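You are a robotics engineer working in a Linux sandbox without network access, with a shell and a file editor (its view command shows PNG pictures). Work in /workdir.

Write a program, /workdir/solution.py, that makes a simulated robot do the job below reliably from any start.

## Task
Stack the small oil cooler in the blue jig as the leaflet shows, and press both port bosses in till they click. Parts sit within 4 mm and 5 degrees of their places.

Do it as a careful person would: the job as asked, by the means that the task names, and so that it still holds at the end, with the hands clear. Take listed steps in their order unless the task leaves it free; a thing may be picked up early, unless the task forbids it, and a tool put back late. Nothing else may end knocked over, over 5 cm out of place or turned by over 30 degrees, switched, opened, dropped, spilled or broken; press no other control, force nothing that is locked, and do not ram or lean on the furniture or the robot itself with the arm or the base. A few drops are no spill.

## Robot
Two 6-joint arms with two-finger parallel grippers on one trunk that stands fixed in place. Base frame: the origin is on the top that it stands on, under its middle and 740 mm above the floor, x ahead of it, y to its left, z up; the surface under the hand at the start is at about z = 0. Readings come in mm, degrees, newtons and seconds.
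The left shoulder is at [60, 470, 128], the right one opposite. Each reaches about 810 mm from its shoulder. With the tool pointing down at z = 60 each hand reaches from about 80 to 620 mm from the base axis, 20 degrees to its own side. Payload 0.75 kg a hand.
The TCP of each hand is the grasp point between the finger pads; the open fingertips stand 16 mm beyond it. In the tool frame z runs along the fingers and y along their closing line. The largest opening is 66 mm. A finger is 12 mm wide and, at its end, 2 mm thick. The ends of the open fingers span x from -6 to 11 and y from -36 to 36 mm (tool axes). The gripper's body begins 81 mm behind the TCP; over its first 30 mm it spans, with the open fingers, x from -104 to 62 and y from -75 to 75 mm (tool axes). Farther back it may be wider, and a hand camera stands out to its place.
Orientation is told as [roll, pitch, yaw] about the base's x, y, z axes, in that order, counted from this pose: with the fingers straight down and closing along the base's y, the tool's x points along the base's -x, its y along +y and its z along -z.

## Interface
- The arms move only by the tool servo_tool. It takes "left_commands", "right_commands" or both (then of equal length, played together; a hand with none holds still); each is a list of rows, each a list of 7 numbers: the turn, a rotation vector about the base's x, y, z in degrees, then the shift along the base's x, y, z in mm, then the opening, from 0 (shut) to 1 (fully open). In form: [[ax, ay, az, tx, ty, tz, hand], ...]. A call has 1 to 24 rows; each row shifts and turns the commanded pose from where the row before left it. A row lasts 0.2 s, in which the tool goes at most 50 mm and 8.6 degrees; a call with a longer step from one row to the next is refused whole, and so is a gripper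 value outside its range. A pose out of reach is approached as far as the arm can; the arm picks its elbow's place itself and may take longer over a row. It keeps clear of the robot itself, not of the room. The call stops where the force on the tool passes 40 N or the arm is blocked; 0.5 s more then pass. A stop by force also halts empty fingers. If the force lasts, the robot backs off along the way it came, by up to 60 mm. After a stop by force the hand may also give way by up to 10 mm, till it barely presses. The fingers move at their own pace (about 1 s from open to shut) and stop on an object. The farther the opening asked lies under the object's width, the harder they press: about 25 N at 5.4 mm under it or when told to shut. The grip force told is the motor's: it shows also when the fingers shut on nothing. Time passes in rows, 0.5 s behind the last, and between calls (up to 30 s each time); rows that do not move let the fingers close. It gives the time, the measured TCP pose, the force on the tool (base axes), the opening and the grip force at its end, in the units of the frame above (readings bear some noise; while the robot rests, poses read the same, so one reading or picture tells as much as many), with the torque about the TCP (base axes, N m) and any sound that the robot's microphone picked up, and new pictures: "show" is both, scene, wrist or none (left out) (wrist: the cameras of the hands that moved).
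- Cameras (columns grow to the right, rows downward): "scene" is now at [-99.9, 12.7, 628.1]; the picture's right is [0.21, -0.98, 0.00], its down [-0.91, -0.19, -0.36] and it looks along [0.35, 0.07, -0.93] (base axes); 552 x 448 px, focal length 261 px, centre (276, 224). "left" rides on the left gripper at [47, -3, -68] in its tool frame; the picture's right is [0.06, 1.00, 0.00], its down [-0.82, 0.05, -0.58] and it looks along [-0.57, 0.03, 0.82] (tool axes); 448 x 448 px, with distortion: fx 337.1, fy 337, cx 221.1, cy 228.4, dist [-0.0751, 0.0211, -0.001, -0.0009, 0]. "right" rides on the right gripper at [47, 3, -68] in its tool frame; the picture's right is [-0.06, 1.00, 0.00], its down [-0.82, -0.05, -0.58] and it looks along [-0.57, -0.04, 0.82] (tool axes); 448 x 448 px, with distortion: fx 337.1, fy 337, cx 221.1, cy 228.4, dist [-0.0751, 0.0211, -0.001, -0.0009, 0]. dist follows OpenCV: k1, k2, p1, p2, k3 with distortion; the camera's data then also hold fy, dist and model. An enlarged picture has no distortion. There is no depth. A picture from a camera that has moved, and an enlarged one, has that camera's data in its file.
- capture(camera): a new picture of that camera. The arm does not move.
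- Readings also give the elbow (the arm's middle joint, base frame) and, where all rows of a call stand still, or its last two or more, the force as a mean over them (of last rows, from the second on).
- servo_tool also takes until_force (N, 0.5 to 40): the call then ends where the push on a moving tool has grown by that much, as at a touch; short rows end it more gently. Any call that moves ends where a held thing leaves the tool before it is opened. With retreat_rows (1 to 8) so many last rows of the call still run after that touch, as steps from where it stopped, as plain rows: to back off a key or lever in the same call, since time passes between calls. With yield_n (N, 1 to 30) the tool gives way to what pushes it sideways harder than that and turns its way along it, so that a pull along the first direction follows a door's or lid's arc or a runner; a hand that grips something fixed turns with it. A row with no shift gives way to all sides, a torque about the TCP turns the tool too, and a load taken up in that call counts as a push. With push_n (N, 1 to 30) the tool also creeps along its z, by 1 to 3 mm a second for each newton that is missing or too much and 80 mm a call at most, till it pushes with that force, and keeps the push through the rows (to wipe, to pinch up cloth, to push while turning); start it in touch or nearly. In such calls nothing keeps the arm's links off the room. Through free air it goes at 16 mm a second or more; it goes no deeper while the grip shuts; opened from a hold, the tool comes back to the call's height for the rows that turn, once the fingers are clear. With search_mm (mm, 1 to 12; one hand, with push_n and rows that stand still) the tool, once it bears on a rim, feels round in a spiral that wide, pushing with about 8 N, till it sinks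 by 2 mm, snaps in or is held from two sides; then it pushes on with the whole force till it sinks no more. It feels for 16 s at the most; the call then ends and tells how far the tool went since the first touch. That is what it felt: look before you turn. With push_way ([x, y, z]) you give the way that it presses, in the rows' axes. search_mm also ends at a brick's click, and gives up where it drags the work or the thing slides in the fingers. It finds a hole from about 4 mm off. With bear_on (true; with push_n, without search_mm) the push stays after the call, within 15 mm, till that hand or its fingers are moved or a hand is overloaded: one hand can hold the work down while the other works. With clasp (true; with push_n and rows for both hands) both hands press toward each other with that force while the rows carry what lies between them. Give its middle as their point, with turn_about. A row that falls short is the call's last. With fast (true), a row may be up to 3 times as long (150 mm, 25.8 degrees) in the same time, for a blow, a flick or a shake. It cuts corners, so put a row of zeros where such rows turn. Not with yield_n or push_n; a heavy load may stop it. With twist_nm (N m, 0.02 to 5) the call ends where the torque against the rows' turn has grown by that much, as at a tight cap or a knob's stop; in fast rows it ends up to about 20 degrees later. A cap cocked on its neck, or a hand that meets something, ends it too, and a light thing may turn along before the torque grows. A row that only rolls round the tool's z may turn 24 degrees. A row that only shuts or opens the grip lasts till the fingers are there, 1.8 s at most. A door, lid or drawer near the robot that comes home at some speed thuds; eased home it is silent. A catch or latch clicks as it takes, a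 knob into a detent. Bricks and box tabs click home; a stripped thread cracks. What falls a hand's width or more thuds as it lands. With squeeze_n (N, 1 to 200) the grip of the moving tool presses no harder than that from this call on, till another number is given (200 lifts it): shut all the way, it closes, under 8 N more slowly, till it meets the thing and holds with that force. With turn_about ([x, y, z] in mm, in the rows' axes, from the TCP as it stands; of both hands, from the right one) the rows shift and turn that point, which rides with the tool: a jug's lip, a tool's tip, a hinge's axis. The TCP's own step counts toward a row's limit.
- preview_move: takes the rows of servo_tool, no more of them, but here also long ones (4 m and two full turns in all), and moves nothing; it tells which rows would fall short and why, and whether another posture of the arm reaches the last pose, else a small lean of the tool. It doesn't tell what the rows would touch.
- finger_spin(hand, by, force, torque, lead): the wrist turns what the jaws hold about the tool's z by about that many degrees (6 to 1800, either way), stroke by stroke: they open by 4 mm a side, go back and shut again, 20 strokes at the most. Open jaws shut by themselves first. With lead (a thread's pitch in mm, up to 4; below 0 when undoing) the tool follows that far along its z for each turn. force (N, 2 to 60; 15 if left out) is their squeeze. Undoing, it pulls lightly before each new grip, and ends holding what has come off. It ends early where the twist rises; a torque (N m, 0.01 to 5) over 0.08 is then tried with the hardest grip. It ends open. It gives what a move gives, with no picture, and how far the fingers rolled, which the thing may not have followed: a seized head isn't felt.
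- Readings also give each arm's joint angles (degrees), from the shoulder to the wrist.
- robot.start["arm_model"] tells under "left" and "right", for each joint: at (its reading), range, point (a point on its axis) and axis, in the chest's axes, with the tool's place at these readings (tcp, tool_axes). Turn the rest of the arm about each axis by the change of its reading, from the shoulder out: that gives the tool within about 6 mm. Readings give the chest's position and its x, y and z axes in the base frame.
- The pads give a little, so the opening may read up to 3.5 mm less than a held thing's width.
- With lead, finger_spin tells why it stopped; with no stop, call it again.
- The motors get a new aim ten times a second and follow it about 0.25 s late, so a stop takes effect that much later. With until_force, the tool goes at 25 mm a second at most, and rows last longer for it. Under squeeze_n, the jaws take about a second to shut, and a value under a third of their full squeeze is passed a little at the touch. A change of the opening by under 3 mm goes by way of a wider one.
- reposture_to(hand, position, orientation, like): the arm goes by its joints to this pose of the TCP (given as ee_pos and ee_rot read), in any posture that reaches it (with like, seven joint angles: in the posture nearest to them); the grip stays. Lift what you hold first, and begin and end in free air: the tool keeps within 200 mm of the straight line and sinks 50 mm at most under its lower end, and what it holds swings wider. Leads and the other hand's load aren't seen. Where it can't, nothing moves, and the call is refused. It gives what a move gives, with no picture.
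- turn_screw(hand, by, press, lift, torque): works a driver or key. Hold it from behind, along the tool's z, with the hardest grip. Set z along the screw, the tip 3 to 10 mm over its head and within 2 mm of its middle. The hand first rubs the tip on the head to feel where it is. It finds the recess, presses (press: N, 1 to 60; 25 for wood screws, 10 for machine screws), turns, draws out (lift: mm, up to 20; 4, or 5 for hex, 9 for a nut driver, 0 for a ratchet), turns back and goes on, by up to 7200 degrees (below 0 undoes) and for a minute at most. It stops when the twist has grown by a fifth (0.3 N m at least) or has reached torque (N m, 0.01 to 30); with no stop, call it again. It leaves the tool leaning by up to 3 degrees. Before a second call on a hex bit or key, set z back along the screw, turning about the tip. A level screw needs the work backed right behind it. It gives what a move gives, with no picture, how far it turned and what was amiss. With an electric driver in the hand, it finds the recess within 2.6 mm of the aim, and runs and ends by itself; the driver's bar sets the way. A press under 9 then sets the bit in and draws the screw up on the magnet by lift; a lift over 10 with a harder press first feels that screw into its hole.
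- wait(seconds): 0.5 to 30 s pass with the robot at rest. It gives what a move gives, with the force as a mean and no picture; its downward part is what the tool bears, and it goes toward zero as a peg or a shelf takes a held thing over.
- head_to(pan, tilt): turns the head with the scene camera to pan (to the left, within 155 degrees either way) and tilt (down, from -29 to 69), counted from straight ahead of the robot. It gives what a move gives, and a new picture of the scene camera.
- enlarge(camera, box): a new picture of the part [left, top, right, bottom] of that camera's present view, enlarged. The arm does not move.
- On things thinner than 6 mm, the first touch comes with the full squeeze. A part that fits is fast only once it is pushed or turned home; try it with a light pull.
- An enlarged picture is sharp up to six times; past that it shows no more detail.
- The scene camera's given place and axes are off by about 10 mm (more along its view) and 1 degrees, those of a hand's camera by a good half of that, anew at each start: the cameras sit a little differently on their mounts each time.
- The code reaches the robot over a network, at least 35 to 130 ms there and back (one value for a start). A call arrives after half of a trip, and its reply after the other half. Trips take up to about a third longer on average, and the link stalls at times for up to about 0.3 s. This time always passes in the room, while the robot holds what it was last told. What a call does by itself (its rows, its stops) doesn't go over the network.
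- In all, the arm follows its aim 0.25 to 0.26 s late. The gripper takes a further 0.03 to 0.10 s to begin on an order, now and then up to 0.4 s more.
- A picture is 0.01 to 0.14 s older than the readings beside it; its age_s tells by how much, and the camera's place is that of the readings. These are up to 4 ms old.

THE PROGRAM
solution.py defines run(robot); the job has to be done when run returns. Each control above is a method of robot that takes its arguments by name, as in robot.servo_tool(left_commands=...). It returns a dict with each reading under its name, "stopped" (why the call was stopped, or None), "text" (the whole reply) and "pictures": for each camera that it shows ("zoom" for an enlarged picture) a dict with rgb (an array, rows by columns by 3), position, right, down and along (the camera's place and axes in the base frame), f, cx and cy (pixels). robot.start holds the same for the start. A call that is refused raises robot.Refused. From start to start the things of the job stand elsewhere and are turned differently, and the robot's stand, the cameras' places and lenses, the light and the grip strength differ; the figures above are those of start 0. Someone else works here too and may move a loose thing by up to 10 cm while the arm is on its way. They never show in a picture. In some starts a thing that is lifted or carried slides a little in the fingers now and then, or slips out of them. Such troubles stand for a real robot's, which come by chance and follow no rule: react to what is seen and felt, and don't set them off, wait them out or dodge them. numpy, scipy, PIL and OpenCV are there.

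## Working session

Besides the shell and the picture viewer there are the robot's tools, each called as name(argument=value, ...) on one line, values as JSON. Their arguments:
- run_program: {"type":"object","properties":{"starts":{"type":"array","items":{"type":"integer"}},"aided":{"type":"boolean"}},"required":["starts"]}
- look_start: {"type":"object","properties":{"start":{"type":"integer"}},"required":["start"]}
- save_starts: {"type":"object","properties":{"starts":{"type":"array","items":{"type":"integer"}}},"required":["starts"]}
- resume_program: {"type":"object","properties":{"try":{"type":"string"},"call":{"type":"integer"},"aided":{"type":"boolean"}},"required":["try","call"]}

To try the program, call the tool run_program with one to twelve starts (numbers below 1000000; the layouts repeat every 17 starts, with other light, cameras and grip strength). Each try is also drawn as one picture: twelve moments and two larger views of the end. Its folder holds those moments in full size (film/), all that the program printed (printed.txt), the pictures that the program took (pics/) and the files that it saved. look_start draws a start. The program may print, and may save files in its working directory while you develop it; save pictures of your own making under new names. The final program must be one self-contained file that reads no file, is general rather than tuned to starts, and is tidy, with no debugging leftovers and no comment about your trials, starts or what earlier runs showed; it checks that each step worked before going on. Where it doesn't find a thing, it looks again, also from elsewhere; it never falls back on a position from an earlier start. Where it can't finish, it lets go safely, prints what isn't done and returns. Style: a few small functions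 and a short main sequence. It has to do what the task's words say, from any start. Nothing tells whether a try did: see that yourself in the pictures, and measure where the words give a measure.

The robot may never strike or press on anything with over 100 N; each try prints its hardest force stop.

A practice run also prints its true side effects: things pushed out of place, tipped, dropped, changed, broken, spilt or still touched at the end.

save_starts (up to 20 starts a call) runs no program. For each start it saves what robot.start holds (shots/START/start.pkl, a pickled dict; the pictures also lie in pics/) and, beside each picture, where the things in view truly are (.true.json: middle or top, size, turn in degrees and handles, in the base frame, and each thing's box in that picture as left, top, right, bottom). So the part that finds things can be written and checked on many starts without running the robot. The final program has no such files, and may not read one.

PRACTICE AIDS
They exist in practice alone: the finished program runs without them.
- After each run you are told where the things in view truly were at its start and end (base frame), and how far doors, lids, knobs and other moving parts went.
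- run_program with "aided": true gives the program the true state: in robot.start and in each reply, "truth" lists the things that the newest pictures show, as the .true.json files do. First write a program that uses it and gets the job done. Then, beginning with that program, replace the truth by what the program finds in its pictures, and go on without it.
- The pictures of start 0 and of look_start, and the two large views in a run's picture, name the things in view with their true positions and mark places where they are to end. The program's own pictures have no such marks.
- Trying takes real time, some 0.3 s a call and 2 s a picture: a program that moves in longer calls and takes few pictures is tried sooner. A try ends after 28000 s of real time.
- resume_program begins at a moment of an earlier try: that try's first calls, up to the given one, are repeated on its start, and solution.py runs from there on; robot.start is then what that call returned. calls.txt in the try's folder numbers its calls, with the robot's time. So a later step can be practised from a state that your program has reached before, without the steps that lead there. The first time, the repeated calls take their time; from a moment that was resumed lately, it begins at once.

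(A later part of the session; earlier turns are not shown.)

View /workdir/tmp/a.png

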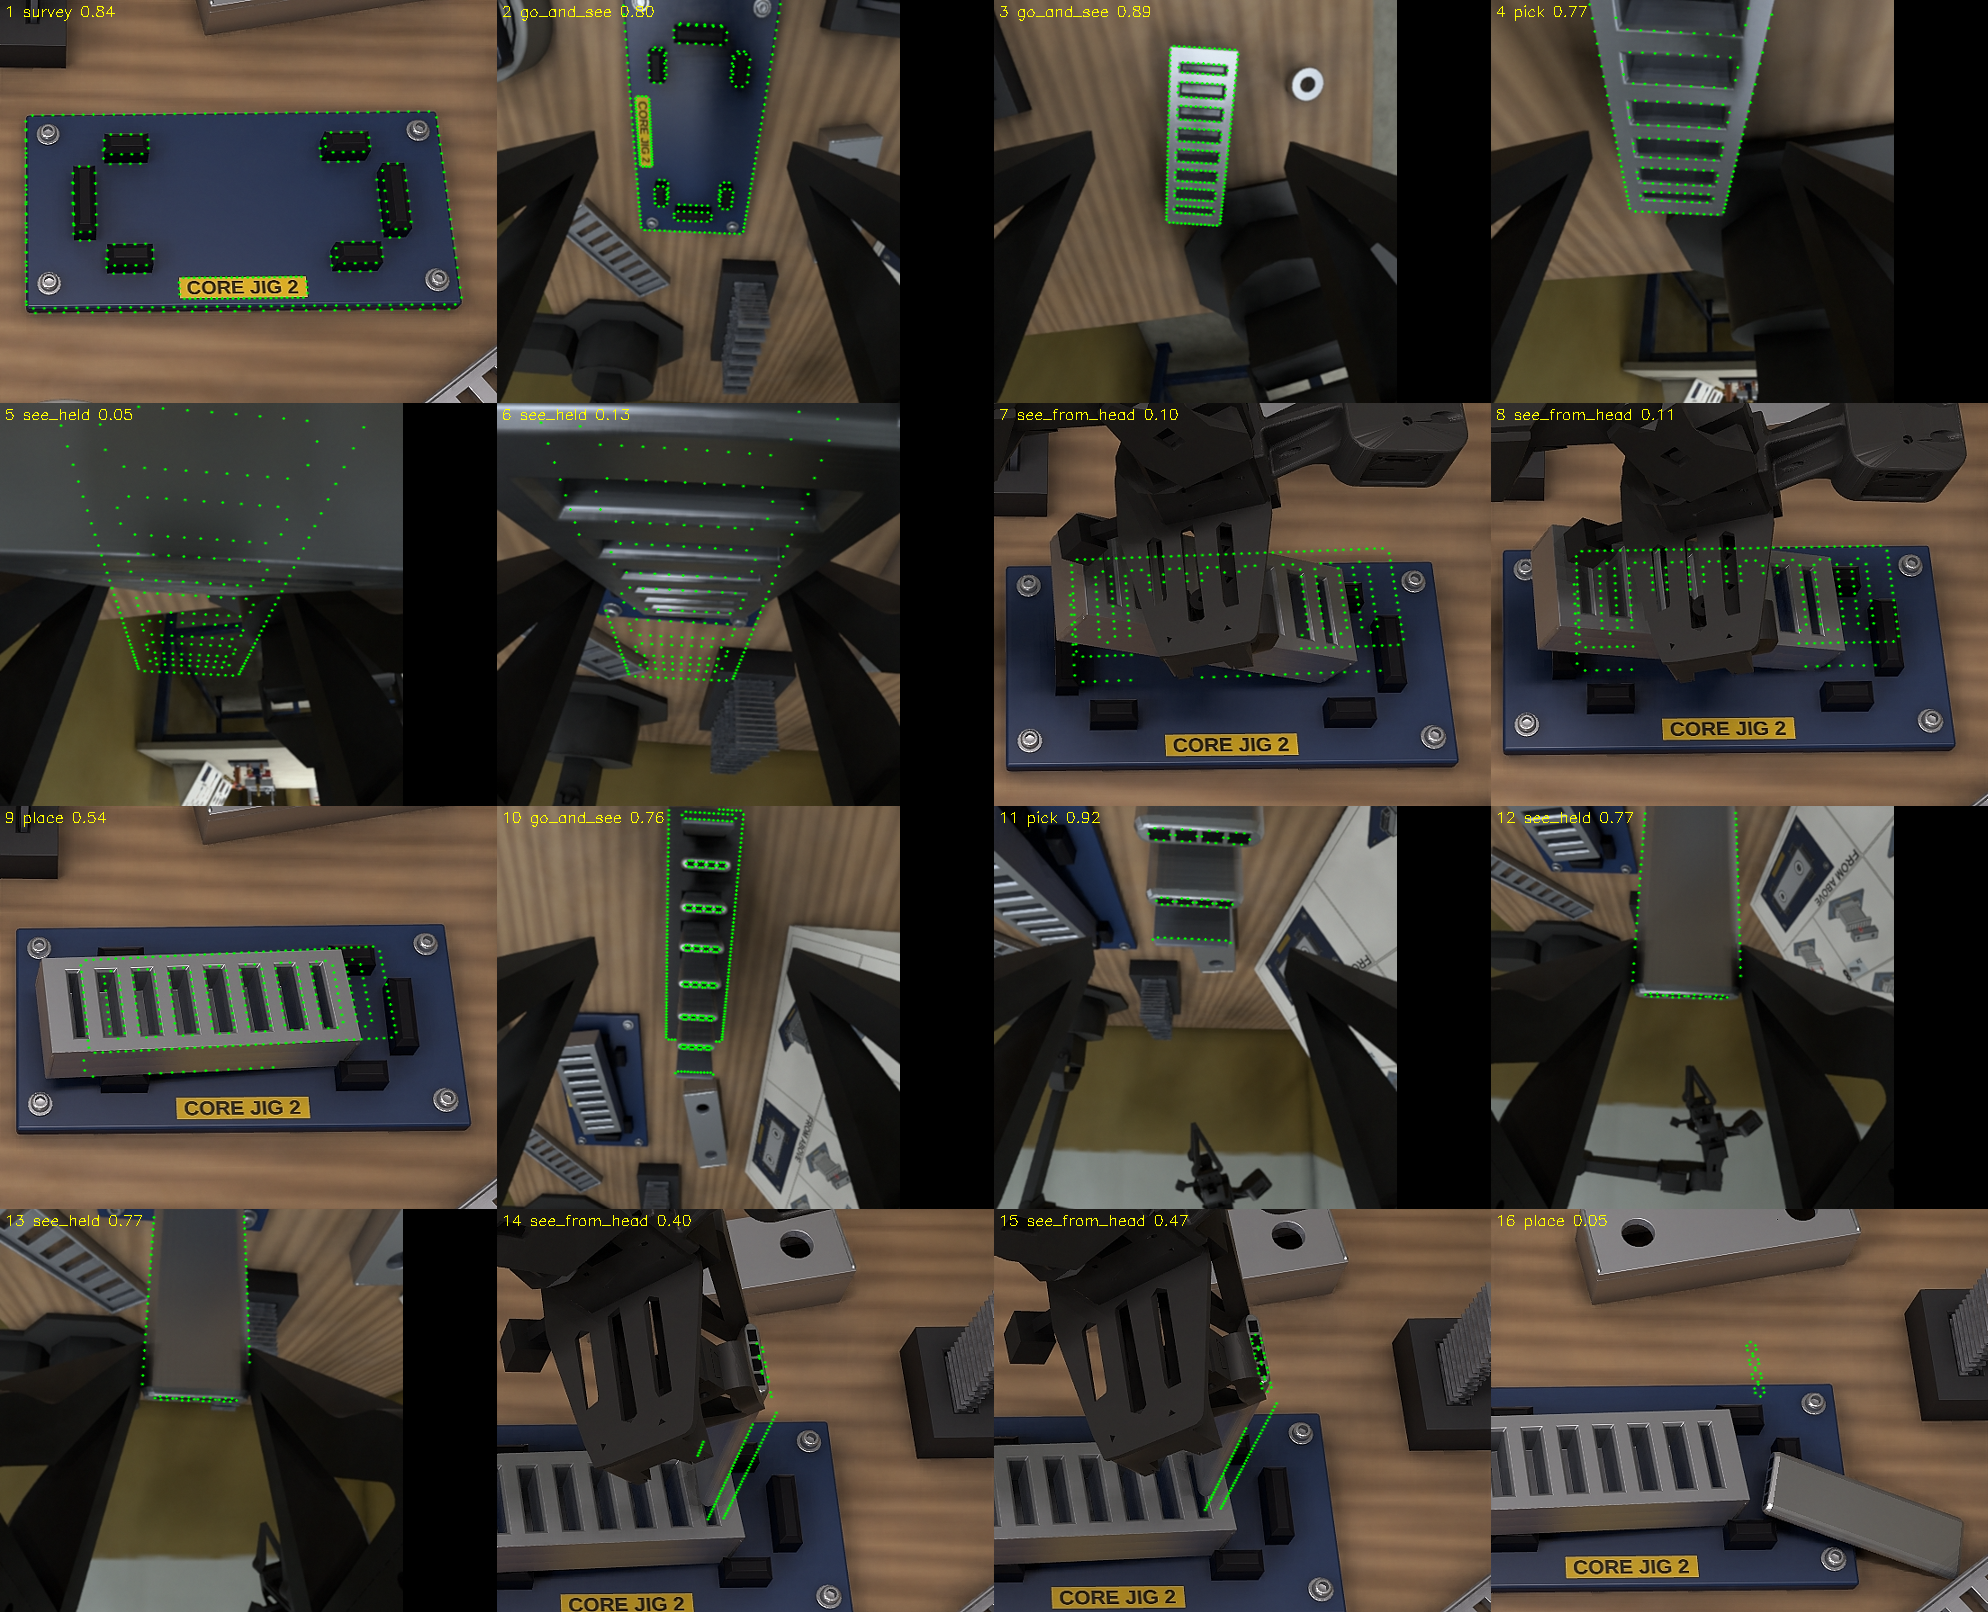

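```bash
cd /workdir; ls; ls runs; wc -l src/*; cat build.py; cat src/a_geom.py src/b_vision.py
```

```text
__pycache__
build.py
dev.py
explib.py
fits.py
kin.py
mont.py
pics
runs
shots
solution.py
src
start0
tmp
002_start1
003_start1
004_start1
005_start1
005_start18
006_start0
006_start10
006_start11
006_start12
006_start2
006_start3
006_start4
006_start5
006_start6
006_start7
006_start8
006_start9
007_start1
007_start13
007_start14
007_start15
007_start16
008_start1
008_start8
009_start1
009_start8
010_start8
011_start1
012_start1
012_start14
   49 src/a_geom.py
  224 src/b_vision.py
   66 src/c_parts.py
  176 src/d_arm.py
   43 src/e_find.py
   71 src/f_hand.py
  109 src/g_bench.py
  105 src/h_plan.py
  147 src/i_act.py
   16 src/j_main.py
   20 src/x_ctl.py
   34 src/x_dbg.py
 1060 total
import sys,glob
parts=sorted(glob.glob('/workdir/src/[a-w]_*.py'))+[f'/workdir/src/{p}.py' for p in sys.argv[1:]]
open('/workdir/solution.py','w').write(''.join(open(p).read() for p in parts))
import itertools

import cv2
import numpy as np
from scipy.spatial.transform import Rotation

cv2.setNumThreads(1)
DEG = np.pi / 180


# ---------------------------------------------------------------- poses (4 x 4, mm)

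def pose(x=0.0, y=0.0, z=0.0, rx=0.0, ry=0.0, rz=0.0):
    """A shift and a rotation vector in degrees, as a matrix."""
    m = np.eye(4)
    m[:3, :3] = cv2.Rodrigues(np.array([rx, ry, rz], float) * DEG)[0]
    m[:3, 3] = x, y, z
    return m


def twist(m):
    """The six numbers that pose() takes."""
    return np.r_[m[:3, 3], Rotation.from_matrix(m[:3, :3]).as_rotvec(degrees=True)]


def inv(m):
    out = np.eye(4)
    out[:3, :3] = m[:3, :3].T
    out[:3, 3] = -m[:3, :3].T @ m[:3, 3]
    return out


def apply(m, points):
    return np.asarray(points, float) @ m[:3, :3].T + m[:3, 3]


def yaw_of(m):
    return np.arctan2(m[1, 0], m[0, 0]) / DEG


def frame(position, *axes):
    m = np.eye(4)
    m[:3, :3] = Rotation.from_matrix(np.column_stack(axes)).as_matrix()
    m[:3, 3] = position
    return m


def unit(v):
    return v / np.maximum(np.linalg.norm(v, axis=-1, keepdims=True), 1e-9)


# ---------------------------------------------------------------- outlines and their fit to pictures

# What a picture does on crossing an edge outward, as a direction in Lab colour; ANY takes every contrast.
ANY, DARK, LIGHT, GREY, YELLOW = (0, 0, 0), (1, 0, 0), (-1, 0, 0), (0, 0.4, 1.6), (-0.4, 0, -0.9)


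def line(a, b, out=(0, 0, 0), cue=ANY, step=3.0, trim=1.0):
    """Samples of an edge; each row holds a point, the tangent, the outward side and the colour cue."""
    a, b = np.array(a, float), np.array(b, float)
    length = np.linalg.norm(b - a)
    n = max(1, round((length - 2 * trim) / step))
    along = trim + (np.arange(n) + 0.5) / n * (length - 2 * trim)
    tangent = (b - a) / length
    return np.c_[a + along[:, None] * tangent, np.tile(np.r_[tangent, out, cue], (n, 1))]


def rectangle(x, y, z, length, width, cue=ANY, step=3.0, trim=1.0):
    a, b = length / 2, width / 2
    return np.vstack([line((x - a, y + s * b, z), (x + a, y + s * b, z), (0, s, 0), cue, step, trim) for s in (-1, 1)]
                     + [line((x + s * a, y - b, z), (x + s * a, y + b, z), (s, 0, 0), cue, step, trim) for s in (-1, 1)])


def uprights(length, width, z0, z1, cue=ANY, step=3.0):
    return np.vstack([line((s * length / 2, t * width / 2, z0), (s * length / 2, t * width / 2, z1), (s, t, 0), cue, step)
                      for s in (-1, 1) for t in (-1, 1)])


def circle(x, y, z, radius, cue=ANY, n=24):
    a = np.arange(n) * 2 * np.pi / n
    out = np.c_[np.cos(a), np.sin(a), 0 * a]
    return np.c_[out * radius + (x, y, z), np.cross((0, 0, 1), out), out, np.tile(cue, (n, 1))]


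def moved(m, edges):
    r = m[:3, :3].T
    return np.c_[apply(m, edges[:, :3]), edges[:, 3:6] @ r, edges[:, 6:9] @ r, edges[:, 9:]]


def block(m, length, width, z0, z1):
    """A box as six planes (n, d); inside, n.p + d is negative."""
    planes = np.array([[1, 0, 0, -length / 2], [-1, 0, 0, -length / 2], [0, 1, 0, -width / 2],
                       [0, -1, 0, -width / 2], [0, 0, 1, -z1], [0, 0, -1, z0]], float)
    return planes @ inv(m)


def hidden(points, eye, solids):
    """Which points lie behind one of the convex solids."""
    if not len(solids):
        return np.zeros(len(points), bool)
    planes = np.array(solids)
    start = planes[..., :3] @ points.T + planes[..., 3:]
    rate = (planes[..., :3] @ eye + planes[..., 3])[..., None] - start
    t = -start / np.where(abs(rate) < 1e-9, 1e-9, rate)
    enter = np.where(rate < 0, t, 0).max(1).clip(0)
    leave = np.where(rate >= 0, t, 1).min(1).clip(None, 1)
    return (enter < leave).any(0)


class View:
    """A picture with its lens, its camera's pose and its colour gradients."""

    def __init__(self, picture, camera=None):
        self.rgb = picture["rgb"]
        self.camera = camera if camera is not None else frame(
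            picture["position"], picture["right"], picture["down"], picture["along"])
        self.focal = np.array([picture["f"], picture.get("fy", picture["f"])])
        self.centre = np.array([picture["cx"], picture["cy"]]) - 0.5
        self.dist = np.array(picture.get("dist", np.zeros(5)), float)
        self.size = np.array(self.rgb.shape[1::-1])
        lab = cv2.cvtColor(self.rgb.astype("f4") / 255, cv2.COLOR_RGB2Lab)
        self.lab = lab * np.float32([2.0, 2.5, 2.5])
        smooth = cv2.GaussianBlur(self.lab, (0, 0), 0.8)
        self.slopes = [cv2.Scharr(smooth, cv2.CV_32F, *d, scale=1 / 32) for d in ((1, 0), (0, 1))]

    def project(self, points):
        local = (points - self.camera[:3, 3]) @ self.camera[:3, :3]
        xy = (local[..., :2] / np.maximum(local[..., 2:], 1.0)).clip(-3, 3)
        if self.dist.any():
            k1, k2, p1, p2, k3 = self.dist
            x, y, r2 = xy[..., :1], xy[..., 1:], (xy ** 2).sum(-1, keepdims=True).clip(None, 1.5)
            xy = xy * (1 + r2 * (k1 + r2 * (k2 + r2 * k3))) + 2 * (p2 * x + p1 * y) * xy + r2 * (p2, p1)
        return xy * self.focal + self.centre

    def inside(self, pixels, margin=3):
        return ((pixels > margin) & (pixels < self.size - 1 - margin)).all(-1)

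    def scale(self, point):
        """Pixels per millimetre at a point."""
        return self.focal[0] / max((point - self.camera[:3, 3]) @ self.camera[:3, 2], 1.0)

    def sight(self, edges, solids, margin=3):
        """The visible samples of the edges, their pixels and their outward normals in the picture."""
        pixels = self.project(edges[:, :3])
        keep = self.inside(pixels, margin)
        keep[keep] = ~hidden(edges[keep, :3], self.camera[:3, 3], solids)
        edges, pixels = edges[keep], pixels[keep]
        normal = unit(self.project(edges[:, :3] + 0.1 * edges[:, 3:6]) - pixels)[:, ::-1] * (1, -1)
        side = ((self.project(edges[:, :3] + 0.1 * edges[:, 6:9]) - pixels) * normal).sum(1)
        return edges, pixels, normal * np.where(side < 0, -1, 1)[:, None]

    def contrast(self, pixels, normal, cue):
        """How clearly (0 to 1) an edge of that direction and cue runs through each pixel; pixels is N x K x 2."""
        gx, gy = (cv2.remap(g, pixels.astype("f4"), None, cv2.INTER_LINEAR) for g in self.slopes)
        nx, ny = (normal[:, i, None, None].astype("f4") for i in (0, 1))
        across, along = gx * nx + gy * ny, gy * nx - gx * ny
        size = np.sqrt(np.einsum("nkc,nkc->nk", across, across))
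        cued = np.einsum("nkc,nc->nk", across, cue.astype("f4"))
        strength = np.where(cue.any(1)[:, None], cued, size) - 0.7 * np.sqrt(np.einsum("nkc,nkc->nk", along, along))
        strength = (strength - 0.7).clip(0)
        return strength / (strength + 6)

    def peaks(self, pixels, normal, cue, reach):
        """Offsets and clarities of the five clearest edges across each sample."""
        steps = np.arange(-int(reach) - 4, int(reach) + 5)
        c = self.contrast(pixels[:, None] + steps[:, None] * normal[:, None], normal, cue)
        left, mid, right = c[:, :-2], c[:, 1:-1], c[:, 2:]
        clarity = mid * ((mid > left) & (mid >= right))
        offset = steps[1:-1] + 0.5 * (right - left) / np.maximum(2 * mid - left - right, 1e-6)
        best = np.argsort(-clarity, 1)[:, :5]
        return np.take_along_axis(offset, best, 1).clip(-999, 999), np.take_along_axis(clarity, best, 1)


def matches(view, edges, solids, blur):
    """For the visible samples: their points, normals, offsets to the picture's edges, and weights."""
    edges, pixels, normal = view.sight(edges, solids)
    if not len(edges):
        return None
    offset, clarity = view.peaks(pixels, normal, edges[:, 9:], 2.5 * blur)
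    odds = clarity ** 2 * np.exp(-0.5 * (offset / blur) ** 2)
    total = odds.sum(1)
    return edges[:, :3], normal, (odds * offset).sum(1) / (total + 1e-9), total / (total + 0.04)


def refine(edges, guess, views, solids=(), own=(), spread=(5, 5, 5, 2, 2, 2), prior=None, blur=2.0):
    """Fits the pose of a model to the pictures' edges, first loosely (blur, mm), then tightly.

    spread is how far the pose may be from the prior, in the model's axes; own are the model's solids, which move
    with it. Gives the pose, the share of the visible outline that was found, and the pose's standard deviations.
    """
    prior = guess if prior is None else prior
    stiffness = np.diag(1 / np.square(np.array(spread, float)))
    for width in np.r_[np.geomspace(blur, 0.25, 7), 0.25, 0.25]:
        hessian, gradient, weights = stiffness.copy(), stiffness @ twist(inv(guess) @ prior), []
        placed, blocking = moved(guess, edges), list(solids) + [s @ inv(guess) for s in own]
        for view in views:
            sigma = max(0.9, width * view.scale(placed[:, :3].mean(0)))
            found = matches(view, placed, blocking, sigma)
            if found is None:
                continue
            points, normal, offset, weight = found
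            pixels = view.project(points)
            pull = np.stack([((view.project(points + 0.01 * axis) - pixels) * normal).sum(1) * 100
                             for axis in guess[:3, :3].T], 1)
            jacobian = np.c_[pull, np.cross(apply(inv(guess), points), pull) * DEG]
            weighted = jacobian.T * weight / (1.5 * sigma) ** 2
            hessian += weighted @ jacobian
            gradient += weighted @ offset
            weights.extend(weight)
        guess = guess @ pose(*np.linalg.solve(hessian, gradient))
    share = np.mean(weights) if len(weights) >= 8 else 0.0
    return guess, share, np.sqrt(np.diag(np.linalg.inv(hessian)))


class Plan:
    """A level patch at height z as the views show it from above, for trying a model at every place in it."""

    def __init__(self, views, middle, half, z, cell, solids=()):
        self.z, self.cell, self.eye, self.maps, self.layers = z, cell, views[0].camera[:3, 3], {}, []
        self.half = np.int32(np.ceil(np.ones(2) * half / cell))
        self.middle = np.array(middle[:2], float)
        x, y = np.meshgrid(*(m + cell * np.arange(-h, h + 1) for m, h in zip(self.middle, self.half)), indexing="ij")
        points = np.dstack([x, y, np.full_like(x, z)])
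        free = ~hidden(points[::4, ::4].reshape(-1, 3), self.eye, solids).reshape(x[::4, ::4].shape)
        free = cv2.resize(cv2.erode(np.uint8(free), None), x.shape[::-1]) > 0
        for view in views:
            pixels = view.project(points).astype("f4")
            source = cv2.GaussianBlur(view.lab, (0, 0), max(0.4, 0.4 * cell * view.scale(np.r_[self.middle, z])))
            lab = cv2.remap(source, pixels, None, cv2.INTER_LINEAR, borderMode=cv2.BORDER_REPLICATE)
            slopes = [cv2.Scharr(lab, cv2.CV_32F, *d, scale=1 / 32) for d in ((0, 1), (1, 0))]
            self.layers.append((*slopes, view.inside(pixels) & free))

    def contrast(self, cue, sector):
        sector %= 16 if any(cue) else 8
        if (cue, sector) not in self.maps:
            c, s = np.float32(np.cos(sector * np.pi / 8)), np.float32(np.sin(sector * np.pi / 8))
            best = 0
            for gx, gy, seen in self.layers:
                across, along = gx * c + gy * s, gy * c - gx * s
                size = across @ np.float32(cue) if any(cue) else np.sqrt(np.einsum("ijc,ijc->ij", across, across))
                size = (size - 0.7 * np.sqrt(np.einsum("ijc,ijc->ij", along, along)) - 1).clip(0) * seen
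                best = np.maximum(best, size / (size + 6))
            self.maps[cue, sector] = cv2.GaussianBlur(cv2.dilate(best, None), (0, 0), 0.7)
        return self.maps[cue, sector]

    def search(self, edges, guess, span, turns, own=(), count=4, apart=8.0):
        """The best few (score, pose) within span of the guess, which stands at the patch's middle."""
        span = np.int32(np.ones(2) * span / self.cell)
        scores = np.zeros((len(turns), *(2 * span + 1)), "f4")
        for score, turn in zip(scores, turns):
            m = guess @ pose(rz=turn)
            placed = moved(m, edges)
            placed = placed[~hidden(placed[:, :3], self.eye, [s @ inv(m) for s in own])]
            flat, ahead, aside = (self.onto(placed[:, :3] + 0.1 * d) for d in (0, placed[:, 3:6], placed[:, 6:9]))
            normal = unit(ahead - flat)[:, ::-1] * (1, -1)
            normal *= np.where(((aside - flat) * normal).sum(1) < 0, -1, 1)[:, None]
            sectors = np.int32(np.round(np.arctan2(normal[:, 1], normal[:, 0]) * 8 / np.pi))
            corners = np.int32(np.round((flat - self.middle) / self.cell)) + self.half - span
            for (i, j), sector, cue in zip(corners, sectors, placed[:, 9:]):
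                if min(i, j) >= 0 and i <= 2 * (self.half - span)[0] and j <= 2 * (self.half - span)[1]:
                    score += self.contrast(tuple(cue), sector)[i:i + score.shape[0], j:j + score.shape[1]]
            score /= max(len(placed), 1)
        top, found, r = scores.max(0), [], int(apart / self.cell)
        for _ in range(count):
            i, j = np.unravel_index(top.argmax(), top.shape)
            shift = (np.array([i, j]) - span) * self.cell
            found.append((top[i, j], pose(*shift) @ guess @ pose(rz=turns[scores[:, i, j].argmax()])))
            top[max(0, i - r):i + r + 1, max(0, j - r):j + r + 1] = 0
        return found

    def onto(self, points):
        ray = points - self.eye
        return self.eye[:2] + ray[:, :2] * ((self.z - self.eye[2]) / np.minimum(ray[:, 2:], -1))
```

```bash
cd /workdir; cat src/c_parts.py src/d_arm.py
```

```text
# ---------------------------------------------------------------- the parts (origin: middle of the underside, x along the row)

class Shape:
    """A part's length, width and height, its outline, the solids that hide things, and the turns to look for."""

    def __init__(self, size, edges, solids=None, turns=range(0, 180, 3)):
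        self.size, self.edges, self.turns = np.array(size, float), np.vstack(edges), turns
        self.solids = solids or [block(HERE, size[0] - 0.4, size[1] - 0.4, 0.2, size[2] - 0.2)]
        self.corners = np.array(list(itertools.product((-0.5, 0, 0.5), (-0.5, 0.5), (0, 0.5, 1)))) * size


HERE = np.eye(4)
TUBE_SLOTS, PLATE_SLOTS = (-47.5, -28.5, -9.5, 9.5, 28.5, 47.5), (-64.5, 64.5)
FIN_GAPS, PORTS = (-57, -38, -19, 0, 19, 38, 57), (-48.2, 48.2)
RACK_TUBES, RACK_PLATES, RACK_FINS = (-75, -45, -15, 15, 45, 75), (-105, 105), (-90, -60, -30, 0, 30, 60, 90)
JIG_FLOOR, RACK_FLOOR, SLOT_DEPTH, HEADER_FLOOR = 8.0, 6.0, 24.0, 8.0
STOPS = [(s * 87, 0, 12.5, 40) for s in (-1, 1)] + [(s * 62.7, t * 33.7, 25, 12.5) for s in (-1, 1) for t in (-1, 1)]


def slots(z, tube, width):
    return ([rectangle(x, 0, z, tube, width, DARK, 4) for x in TUBE_SLOTS]
            + [rectangle(x, 0, z, tube - 4, width, DARK, 4) for x in PLATE_SLOTS])


def crate(length, width, height, cue=ANY):
    return [rectangle(0, 0, height, length, width, cue, 4), rectangle(0, 0, 0, length, width, cue, 6),
            uprights(length, width, 0, height, cue, 6)]


JIG = Shape((240, 120, 24),
            [rectangle(0, 0, 8, 240, 119.6, GREY, 6), rectangle(0, 0, 0, 240, 119.6, DARK, 8),
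             rectangle(0, -49.1, 8.5, 70.5, 12.3, YELLOW)]
            + [rectangle(x, y, z, a, b, DARK, 6) for x, y, a, b in STOPS for z in (8.5, 21)],
            [block(HERE, 239, 119, 0.3, 7.5)] + [block(pose(x, y), a - 0.3, b - 0.3, 8.6, 20.9) for x, y, a, b in STOPS],
            range(0, 360, 3))
TANK = Shape((160, 54, 30), [rectangle(0, 0, 30, 160, 54, GREY, 4), rectangle(0, 0, 0, 160, 54, ANY, 6),
                             *slots(30, 11.7, 39.5)])
HEADER = Shape((160, 54, 13), [rectangle(0, 0, 13, 160, 54, GREY, 4), rectangle(0, 0, 0, 160, 54, ANY, 6),
                               rectangle(0, 0, 8, 154.2, 48, LIGHT, 6), *slots(8, 9.4, 37.4)],
               [block(HERE, 159.6, 53.6, 0.2, 7.8)] + [block(pose(0, s * 25.7), 159, 2, 0, 12.7) for s in (-1, 1)]
               + [block(pose(s * 78.7), 2, 53, 0, 12.7) for s in (-1, 1)])
COVER = Shape((153.5, 47, 30.5), [rectangle(0, 0, 30.5, 153.5, 47, GREY, 4), *crate(153.5, 47, 30.5)[1:],
                                  *[circle(x, 0, 30.5, 9.6, ANY) for x in PORTS]])
BOSS = Shape((26.5, 26.5, 24), [circle(0, 0, 24, 13.2, GREY), circle(0, 0, 24, 6.4, DARK, 16)],
             [block(pose(rz=turn), 18, 18, 0, 23.8) for turn in (0, 45)], [0])
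TUBE = Shape((8, 36, 116), [rectangle(0, y, 116, 4, 6, DARK, 2.5, 0.8) for y in (-11, -3.65, 3.65, 11)])
PLATE = Shape((4, 36, 116), [rectangle(0, 0, 115.3, 4, 36, ANY, 3, 1)])
FIN = Shape((10, 36, 80), [rectangle(0, 0, 80, 10, 36, ANY, 3, 1)])
TUBE_RACK = Shape((250, 70, 26.5), crate(250, 70, 26.5, DARK))
FIN_RACK = Shape((219.5, 69.5, 27), crate(219.5, 69.5, 27, DARK))
LEAN = pose(rx=-30)
LEAFLET = Shape((426, 160, 261), [moved(pose(y=-80) @ LEAN @ pose(z=151, rx=90), rectangle(0, 0, 0, 426, 302, LIGHT, 6))],
                [block(pose(y=-80) @ LEAN @ pose(y=20.5), 425, 40, 1, 301)], range(-130, -50, 2))


def joined(base, items):
    """A shape with further (shape, pose) standing in it."""
    size = np.r_[base.size[:2], max([base.size[2]] + [m[2, 3] + shape.size[2] for shape, m in items])]
    return Shape(size, [base.edges] + [moved(m, shape.edges) for shape, m in items],
                 base.solids + [s @ inv(m) for shape, m in items for s in shape.solids], base.turns)


def stock(shape, places, z=RACK_FLOOR):
    return [(shape, pose(x, 0, z)) for x in places]


# ---------------------------------------------------------------- an arm with soft, sticky joints

JOINTS = [0, 1, 3, 4, 5, 6]
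FULL_GAP = 66.0
DOWN = np.diag([-1.0, 1, -1, 1])
BAND = np.array([0.13, 1.05, 0.35, 0.14, 0.22, 0.17])       # degrees that friction holds each joint back
SCATTER = np.array([0.04, 0.1, 0.1, 0.07, 0.1, 0.1])        # degrees by which a small step of each joint may miss


class Trouble(Exception):
    """A step that did not work out."""


def between(a, b, share):
    """The pose part of the way from a to b, on a straight line."""
    step = share * offset(a, b)
    m = pose(0, 0, 0, *step[3:]) @ a
    m[:3, 3] = a[:3, 3] + step[:3]
    return m


def offset(a, b):
    """The shift and the turn, in the base's axes, that take pose a to pose b."""
    return np.r_[b[:3, 3] - a[:3, 3], twist(b @ inv(a))[3:]]


class Arm:
    """Moves the true tool, which lies off the read one by a shift and by a bias of the wrist's joints."""

    def __init__(self, robot, side):
        self.robot, self.side = robot, side
        model = robot.start["arm_model"][side]
        chest = frame(robot.start["chest position"], *robot.start["chest axes"])
        self.zero, self.limits = np.array(model["at"])[JOINTS], np.array(model["range"])[JOINTS].T
        self.points = apply(chest, model["point"])[JOINTS]
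        self.axes = unit(np.array(model["axis"])[JOINTS] @ chest[:3, :3].T)
        self.home = chest @ frame(model["tcp"], *model["tool_axes"])
        self.shift, self.bias, self.opening, self.sounds = np.zeros(3), np.zeros(6), FULL_GAP, ""
        self.friction = np.c_[np.zeros(6), BAND]
        self.doubt = np.array([np.diag([0.3, 0.12 * band]) ** 2 for band in BAND])
        self.note(robot.start)
        self.aim = self.forward(self.joints)[0]

    def forward(self, joints):
        """The read pose of the tool, and its shift and turn per degree of each joint."""
        m, axes, points = np.eye(4), [], []
        for axis, point, angle in zip(self.axes, self.points, joints - self.zero):
            axes.append(m[:3, :3] @ axis)
            points.append(apply(m, point))
            turn = pose(0, 0, 0, *(angle * axis))
            turn[:3, 3] = point - turn[:3, :3] @ point
            m = m @ turn
        m = m @ self.home
        return m, np.vstack([np.cross(axes, m[:3, 3] - points).T * DEG, np.transpose(axes)])

    def inverse(self, target, joints):
        for _ in range(20):
            m, jacobian = self.forward(joints)
            step = np.linalg.solve(jacobian, offset(m, target))
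            joints = joints + step * min(1, 25 / max(abs(step).max(), 1e-9))
            if abs(step).max() < 0.02:
                return joints
        raise Trouble(f"the {self.side} arm does not reach")

    def tool_at(self, joints):
        return pose(*self.shift) @ self.forward(joints + self.bias)[0]

    def joints_for(self, target, near=None):
        """The read joint angles that put the true tool at a pose, with the elbow up."""
        if near is None:
            wrist = apply(target, (0, 0, -200)) - self.points[0]
            waist = -np.arctan2(wrist[1], wrist[0]) / DEG
            near = np.array([waist, 0, 80, 0, 90, (waist + yaw_of(target @ DOWN) + 180) % 360 - 180])
        return self.inverse(pose(*-self.shift) @ target, near + self.bias) - self.bias

    @property
    def tool(self):
        return self.tool_at(self.joints)

    def correct(self, seen, truth):
        """Learns that something fixed to the hand, or seen by it, is at truth and not at seen."""
        wanted = truth @ inv(seen) @ self.tool
        for _ in range(3):
            m, jacobian = self.forward(self.joints + self.bias)
            self.bias = self.bias + np.r_[0, 0, 0, np.linalg.solve(jacobian[3:, 3:], offset(m, wanted)[3:])]
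        self.shift = self.shift + offset(self.tool, wanted)[:3]

    def note(self, reply):
        read = pose(*reply[self.side + "_ee_pos"])
        read[:3, :3] = Rotation.from_euler("xyz", reply[self.side + "_ee_rot"], degrees=True).as_matrix()
        self.reply, self.gap = reply, reply[self.side + "_finger_gap"]
        self.joints = self.inverse(read @ DOWN, np.array(reply[self.side + "_joint angles"])[JOINTS])

    def row(self, step):
        return [*map(float, np.roll(step, 3)), float(self.opening / FULL_GAP)]

    def play(self, aims, **options):
        """Sends the motors through these aims; tells whether they ran to the end."""
        rows = []
        for aim in aims:
            step = offset(self.aim, aim)
            parts = int(max(np.linalg.norm(step[:3]) / 49, np.linalg.norm(step[3:]) / 8.5)) + 1
            rows += [self.row(step / parts)] * parts
            self.aim = aim
        for i in range(0, len(rows), 24):
            self.note(self.robot.servo_tool(**{self.side + "_commands": rows[i:i + 24]}, **options))
            if self.reply["stopped"]:
                self.aim = self.forward(self.joints)[0]
                self.doubt[:, 0, 0] += 0.5
                return False
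        return True

    def drive(self, track, free=True, **options):
        """Runs through joint angles, each joint led by its friction, and takes most of the lead off at the end."""
        sag, band = self.friction.T
        before, aims, way, travel = self.joints, [], np.zeros(6), 0
        for joints in track:
            step = joints - before
            turned = np.where(abs(step) > 0.004, np.sign(step), way)
            if not aims and turned[:3].any():
                aims.append(before + sag + band * turned)
            way, before, travel = turned, joints, travel + abs(step).max()
            aims.append(joints + sag + band * way)
        aims += [aims[-1], before + sag + 0.4 * band * way]
        done = self.play([self.forward(aim)[0] for aim in aims], **options)
        if done and free:
            self.learn(before - self.joints, way, travel)
        return done

    def learn(self, lag, way, travel):
        """Updates each moved joint's sag and friction from how far it fell short."""
        self.doubt[:, 0, 0] += (SCATTER * min(0.8 + 0.1 * travel, 4)) ** 2
        for j in np.flatnonzero(way):
            row = np.array([1, way[j]])
            gain = self.doubt[j] @ row / (row @ self.doubt[j] @ row + SCATTER[j] ** 2)
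            self.friction[j] += gain * np.clip(lag[j], -1, 1)
            self.doubt[j] += np.diag([0, (0.01 * BAND[j]) ** 2]) - np.outer(gain, row @ self.doubt[j])

    def straight(self, target, speed, joints=None):
        """The joint angles, a row apart, along a straight line to a true pose; speed is in mm/s."""
        track = [self.joints if joints is None else joints]
        start = self.tool_at(track[0])
        step = offset(start, target)
        rows = int(5 * max(np.linalg.norm(step[:3]), 5 * np.linalg.norm(step[3:])) / speed) + 1
        for share in np.linspace(0, 1, rows + 1)[1:]:
            track.append(self.joints_for(between(start, target, share), track[-1]))
        return track[1:]

    def follow(self, track, **options):
        """Drives along a track, easing into its end."""
        last = track[-1] - (track[-2] if len(track) > 1 else self.joints)
        if abs(last).max() > 0.7:
            track = track[:-1] + [track[-1] - share * last for share in (0.35, 0.1, 0)]
        return self.drive(track, **options)

    def move(self, target, speed=120, **options):
        return self.follow(self.straight(target, speed), **options)

    def settle(self, target, point=(0, 0, 0), allowed=(0.6, 0.6, 1.5, 0.7, 0.7, 0.7), tries=6):
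        """Nudges the fewest joints till a point of the tool is within the allowed shift and turn of its place."""
        for _ in range(tries):
            tool, jacobian = self.tool, self.forward(self.joints + self.bias)[1]
            error = offset(tool @ pose(*point), target @ pose(*point)) / allowed
            if abs(error).max() < 1:
                return
            jacobian[:3] += np.cross(jacobian[3:].T * DEG, tool[:3, :3] @ point).T
            jacobian /= np.array(allowed)[:, None]
            steps = [used * (np.linalg.pinv(jacobian * used) @ error) for used in itertools.product((0, 1), repeat=6)]
            self.drive([self.joints + min(steps, key=lambda step: np.sum((error - jacobian @ step) ** 2)
                                          + np.sum((jacobian * SCATTER * (step != 0)) ** 2))])

    def grip(self, opening):
        self.opening = opening
        self.play([self.aim])
```

```bash
cd /workdir; cat src/e_find.py src/f_hand.py src/g_bench.py
```

```text
# ---------------------------------------------------------------- finding things

def level(m, z=0.0):
    return pose(m[0, 3], m[1, 3], z, rz=yaw_of(m))


def locate(shape, guess, views, span, turn, solids=(), spread=(3, 1, 1), cell=1.5, count=2, lifts=(0,)):
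    """The best fit (share, pose) of a shape within span (mm) and turn (degrees) of a guess."""
    z = shape.edges[:, 2].mean()
    reach = np.hypot(*abs(shape.edges[:, :2]).max(0))
    step = min(8, 1.5 * cell / reach / DEG)
    turns = step * np.arange(-round(turn / step), round(turn / step) + 1) if len(shape.turns) > 1 else [0]
    fits = []
    for lift in lifts:
        start = pose(z=lift) @ guess
        plan = Plan(views, start[:2, 3], span + reach + np.ptp(shape.edges[:, 2]) + 5, start[2, 3] + z, cell, solids)
        fits += plan.search(shape.edges, start, span, turns, shape.solids, count, 6)
    best = 0.0, guess
    for _, start in sorted(fits, key=lambda fit: -fit[0])[:count + 1]:
        m, share, _ = refine(shape.edges, start, views, solids, shape.solids, (9, 9, *spread, 4), blur=1.6 * cell)
        best = max(best, (share, m), key=lambda fit: fit[0])
    return best


def scan(shape, views, solids):
    """The likeliest places (share, pose) of a shape anywhere on the table."""
    low = shape.edges[shape.edges[:, 2] < 40]
    reach, found, starts = np.hypot(*shape.size[:2]) / 2, [], []
    for middle in itertools.product((300, 560) if shape is LEAFLET else (40, 300), (-390, -130, 130, 390)):
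        plan = Plan(views, middle, 160 + reach, low[:, 2].mean(), 3 if reach > 50 else 1.5, solids)
        found += plan.search(low, pose(*middle), 135, shape.turns, shape.solids, 3, 25)
    for _, m in sorted(found, key=lambda fit: -fit[0]):
        if all(np.linalg.norm(m[:3, 3] - other[:3, 3]) > 22 for other in starts):
            starts.append(m)
    return [locate(shape, m, views, 22, 4, solids, (8, 1.5, 1.5), count=1) for m in starts[:7]]


def overlap(shape, m, other, n):
    """Whether the middle strip of one footprint runs into another footprint."""
    strip = np.outer(np.linspace(-0.4, 0.4, 9), (shape.size[0], 0, 0))
    return (abs(apply(inv(level(n)) @ level(m), strip)[:, :2]) < other.size[:2] / 2).all(1).any()


# ---------------------------------------------------------------- a hand with its camera

TIP = np.array([3.0, 0, 16])


def finger_edges(gap):
    """The fingers' outline as their camera sees it, in the tool's axes."""
    edges = []
    for s in (-1, 1):
        near, outer, far = np.array([(8, s * gap / 2, 16), (8, s * (gap / 2 + 1.5), 16), (-1.9, s * gap / 2, 16)])
        edges += [line(outer, outer + (5.15, s * 11.7, -26), (0, s, 1), DARK, 1.5),
                  line(far, far + (-9.45, s * 2.65, -26), (-1, 0, 0), DARK, 1.5), line(near, far, (0, 0, 1), DARK, 1)]
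    return np.vstack(edges)


def finger_solids(gap):
    return [np.array([[0, 0, 1, -16.5], [0, 0, -1, -70], [1, 0, 0.3, -13.3], [-1, 0, 0.4, -8.9],
                      [0, -s, 0, gap / 2 - 0.3], [0, s, 0.5, -gap / 2 - 10]]) for s in (-1, 1)]


def cloud(xs, ys, zs):
    return np.array(list(itertools.product(xs, ys, zs)), float)


def hand_points(gap):
    """Points on the gripper's outside: fingers, rail, camera, the housing opposite it, and the wrist."""
    g = gap / 2
    return np.vstack([cloud((-2, 8), (-g - 2, g + 2), [16]), cloud((-12, 14), (-g - 14, -g, g, g + 14), [-10]),
                      cloud((-30, 0, 30), (-g - 23, -g, g, g + 23), (-35, -55)),
                      cloud((-20, 20), np.linspace(-76, 76, 7), (-68, -100)), cloud((40, 62), (-9, 9), (-72, -95)),
                      cloud((-50, -80, -108), (-23, 23), (-85, -135)), cloud((-35, 35), (-35, 35), (-120, -170, -230))])


class Hand(Arm):
    """An arm with its camera's pose in the tool (eye) and the thing that it holds, at the pose hold in the tool."""

    def __init__(self, robot, side):
        super().__init__(robot, side)
        self.eye = inv(self.tool) @ View(robot.start["pictures"][side]).camera
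        self.thing, self.hold, self.place, self.fixes = None, None, None, {}

    def view(self):
        return View(self.robot.capture(camera=self.side)["pictures"][self.side], self.tool @ self.eye)

    def fingers(self):
        return [s @ inv(self.tool) for s in finger_solids(self.gap + (2 if self.thing else 0))]

    def find_fingers(self):
        """Measures where the camera sits on the gripper, from the open fingers in its picture."""
        view, edges = self.view(), finger_edges(self.gap)
        view.camera = self.eye
        fits = [refine(edges, pose(*start), [view], spread=(8, 8, 8, 0.3, 0.3, 0.3), prior=HERE, blur=3)
                for start in cloud((-6, 0, 6), (-6, 0, 6), (-6, 6))]
        m, share, _ = max(fits, key=lambda fit: fit[1])
        if share > 0.75:
            self.eye = inv(m) @ self.eye
        return share > 0.75

    def work_at(self, place):
        """Takes up the corrections that were last found at this place."""
        self.fixes[self.place] = self.shift, self.bias
        self.place = place
        self.shift, self.bias = self.fixes.get(place, (self.shift, self.bias))

    def outside(self):
        """Points on the gripper and on what it holds, in the tool's axes."""
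        if not self.thing:
            return hand_points(self.opening)
        return np.vstack([hand_points(self.gap), apply(self.hold, self.thing.shape.corners)])


# ---------------------------------------------------------------- the bench as the head camera sees it

ROBOT = ([block(HERE, 60, 60, 0, 900), block(HERE, 105, 105, 0, 30)]
         + [block(pose(60, y), a, a, 0, z) for y in (-470, 470) for a, z in ((190, 25), (140, 160))])


class Thing:
    """A part with its last known pose; one that stands in a rack keeps its pose within that rack."""

    def __init__(self, name, shape, local=None, rack=None):
        self.name, self.shape, self.local, self.rack = name, shape, local, rack

    @property
    def pose(self):
        return self.rack.pose @ self.local if self.rack else self.local

    def lay(self, m):
        self.local, self.rack = m, None

    def box(self):
        if self.shape is LEAFLET:
            return LEAFLET.solids[0] @ inv(self.pose)
        return block(self.pose, *self.shape.size[:2], 0, self.shape.size[2])


class Bench:
    def __init__(self, robot):
        self.robot, self.levelling = robot, HERE
        self.jig, self.leaflet = Thing("jig", JIG), Thing("leaflet", LEAFLET)
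        self.tank, self.header, self.cover = Thing("lower tank", TANK), Thing("header plate", HEADER), Thing("upper tank", COVER)
        self.bosses = [Thing(f"boss {i}", BOSS) for i in (1, 2)]
        self.racks = [Thing("tube rack", TUBE_RACK), Thing("fin rack", FIN_RACK)]
        self.tubes, self.plates, self.fins = (
            [Thing(f"{name} {i + 1}", shape, pose(x, 0, RACK_FLOOR), rack) for i, x in enumerate(places)]
            for name, shape, places, rack in (("tube", TUBE, RACK_TUBES, self.racks[0]),
                                              ("side plate", PLATE, RACK_PLATES, self.racks[0]),
                                              ("fin strip", FIN, RACK_FINS, self.racks[1])))
        self.loose = [self.tank, self.header, self.cover, *self.bosses]
        self.things = [self.jig, self.leaflet, *self.loose, *self.racks, *self.tubes, *self.plates, *self.fins]
        self.whole = None

    def known(self, but=()):
        """The things that stand at a known place, without some and what stands in those."""
        return [t for t in self.things if (t.rack or t).local is not None and t not in but and t.rack not in but]

    def solids(self, *but):
        return [s @ inv(t.pose) for t in self.known(but) for s in t.shape.solids]

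    def obstacles(self, *but):
        return ROBOT + [t.box() for t in self.known(but)]

    def outline(self, thing):
        """The shape of a thing together with what stands in it."""
        items = [(t.shape, t.local) for t in self.things if t.rack is thing]
        return joined(thing.shape, items) if items else thing.shape

    def levelled(self, picture):
        view = View(picture)
        view.camera = self.levelling @ view.camera
        return view

    def zoom(self, points):
        """An enlarged picture that holds the points."""
        pixels, size = self.whole.project(np.array(points, float)), self.whole.size
        half = size / 2 * np.clip((np.ptp(pixels, axis=0) / size).max(), 1 / 6, 1)
        middle = np.clip((pixels.min(0) + pixels.max(0)) / 2, half, size - half)
        box = [int(round(v)) for v in (*(middle - half), *(middle + half))]
        return self.levelled(self.robot.enlarge(camera="scene", box=box)["pictures"]["zoom"])

    def overview(self):
        self.whole = self.levelled(self.robot.head_to(pan=0, tilt=69)["pictures"]["scene"])
        return [self.zoom(cloud((-110, 440), ys, [20])) for ys in ((-20, 490), (-490, 20))] + [self.whole]

    def find(self, things, views):
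        """Looks for the things all over the table; the best fits take their places first."""
        shapes = {thing: self.outline(thing) for thing in things}
        fits = {shape: scan(shape, views, self.solids(*things)) for shape in set(shapes.values())}
        for thing in things:
            thing.local = None
        for share, m, thing in sorted([(*fit, t) for t in things for fit in fits[shapes[t]]], key=lambda fit: -fit[0]):
            if thing.local is None and share > (0.45 if thing in self.racks else 0.7) and not any(
                    overlap(thing.shape, m, t.shape, t.pose) or overlap(t.shape, t.pose, thing.shape, m)
                    for t in self.known([self.leaflet])):
                thing.lay(on_table(m, thing.shape, views[0].camera[:3, 3]))
        return [thing for thing in things if thing.local is None]

    def survey(self):
        """Finds the jig, levels the camera by it, and finds all else; gives what is missing."""
        views = self.overview()
        share, m = max(scan(JIG, views, []), key=lambda fit: fit[0])
        if share < 0.6:
            return [self.jig]
        close = self.zoom(apply(m, JIG.corners * 1.1))
        m = refine(JIG.edges, m, [close], own=JIG.solids, spread=(20, 20, 20, 1, 1, 5), prior=level(m, m[2, 3]))[0]
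        change = level(m) @ inv(m)
        self.levelling = change @ self.levelling
        for view in views:
            view.camera = change @ view.camera
        self.jig.lay(level(m))
        return [thing for group in ([self.leaflet], self.loose, self.racks) for thing in self.find(group, views)]


def on_table(m, shape, eye):
    """Slides a fitted pose along the line of sight down onto the table."""
    z = shape.edges[:, 2].mean()
    point = apply(m, (0, 0, z))
    return pose(*(eye + (point - eye) * (z - eye[2]) / (point[2] - eye[2]))[:2], rz=yaw_of(m))
```

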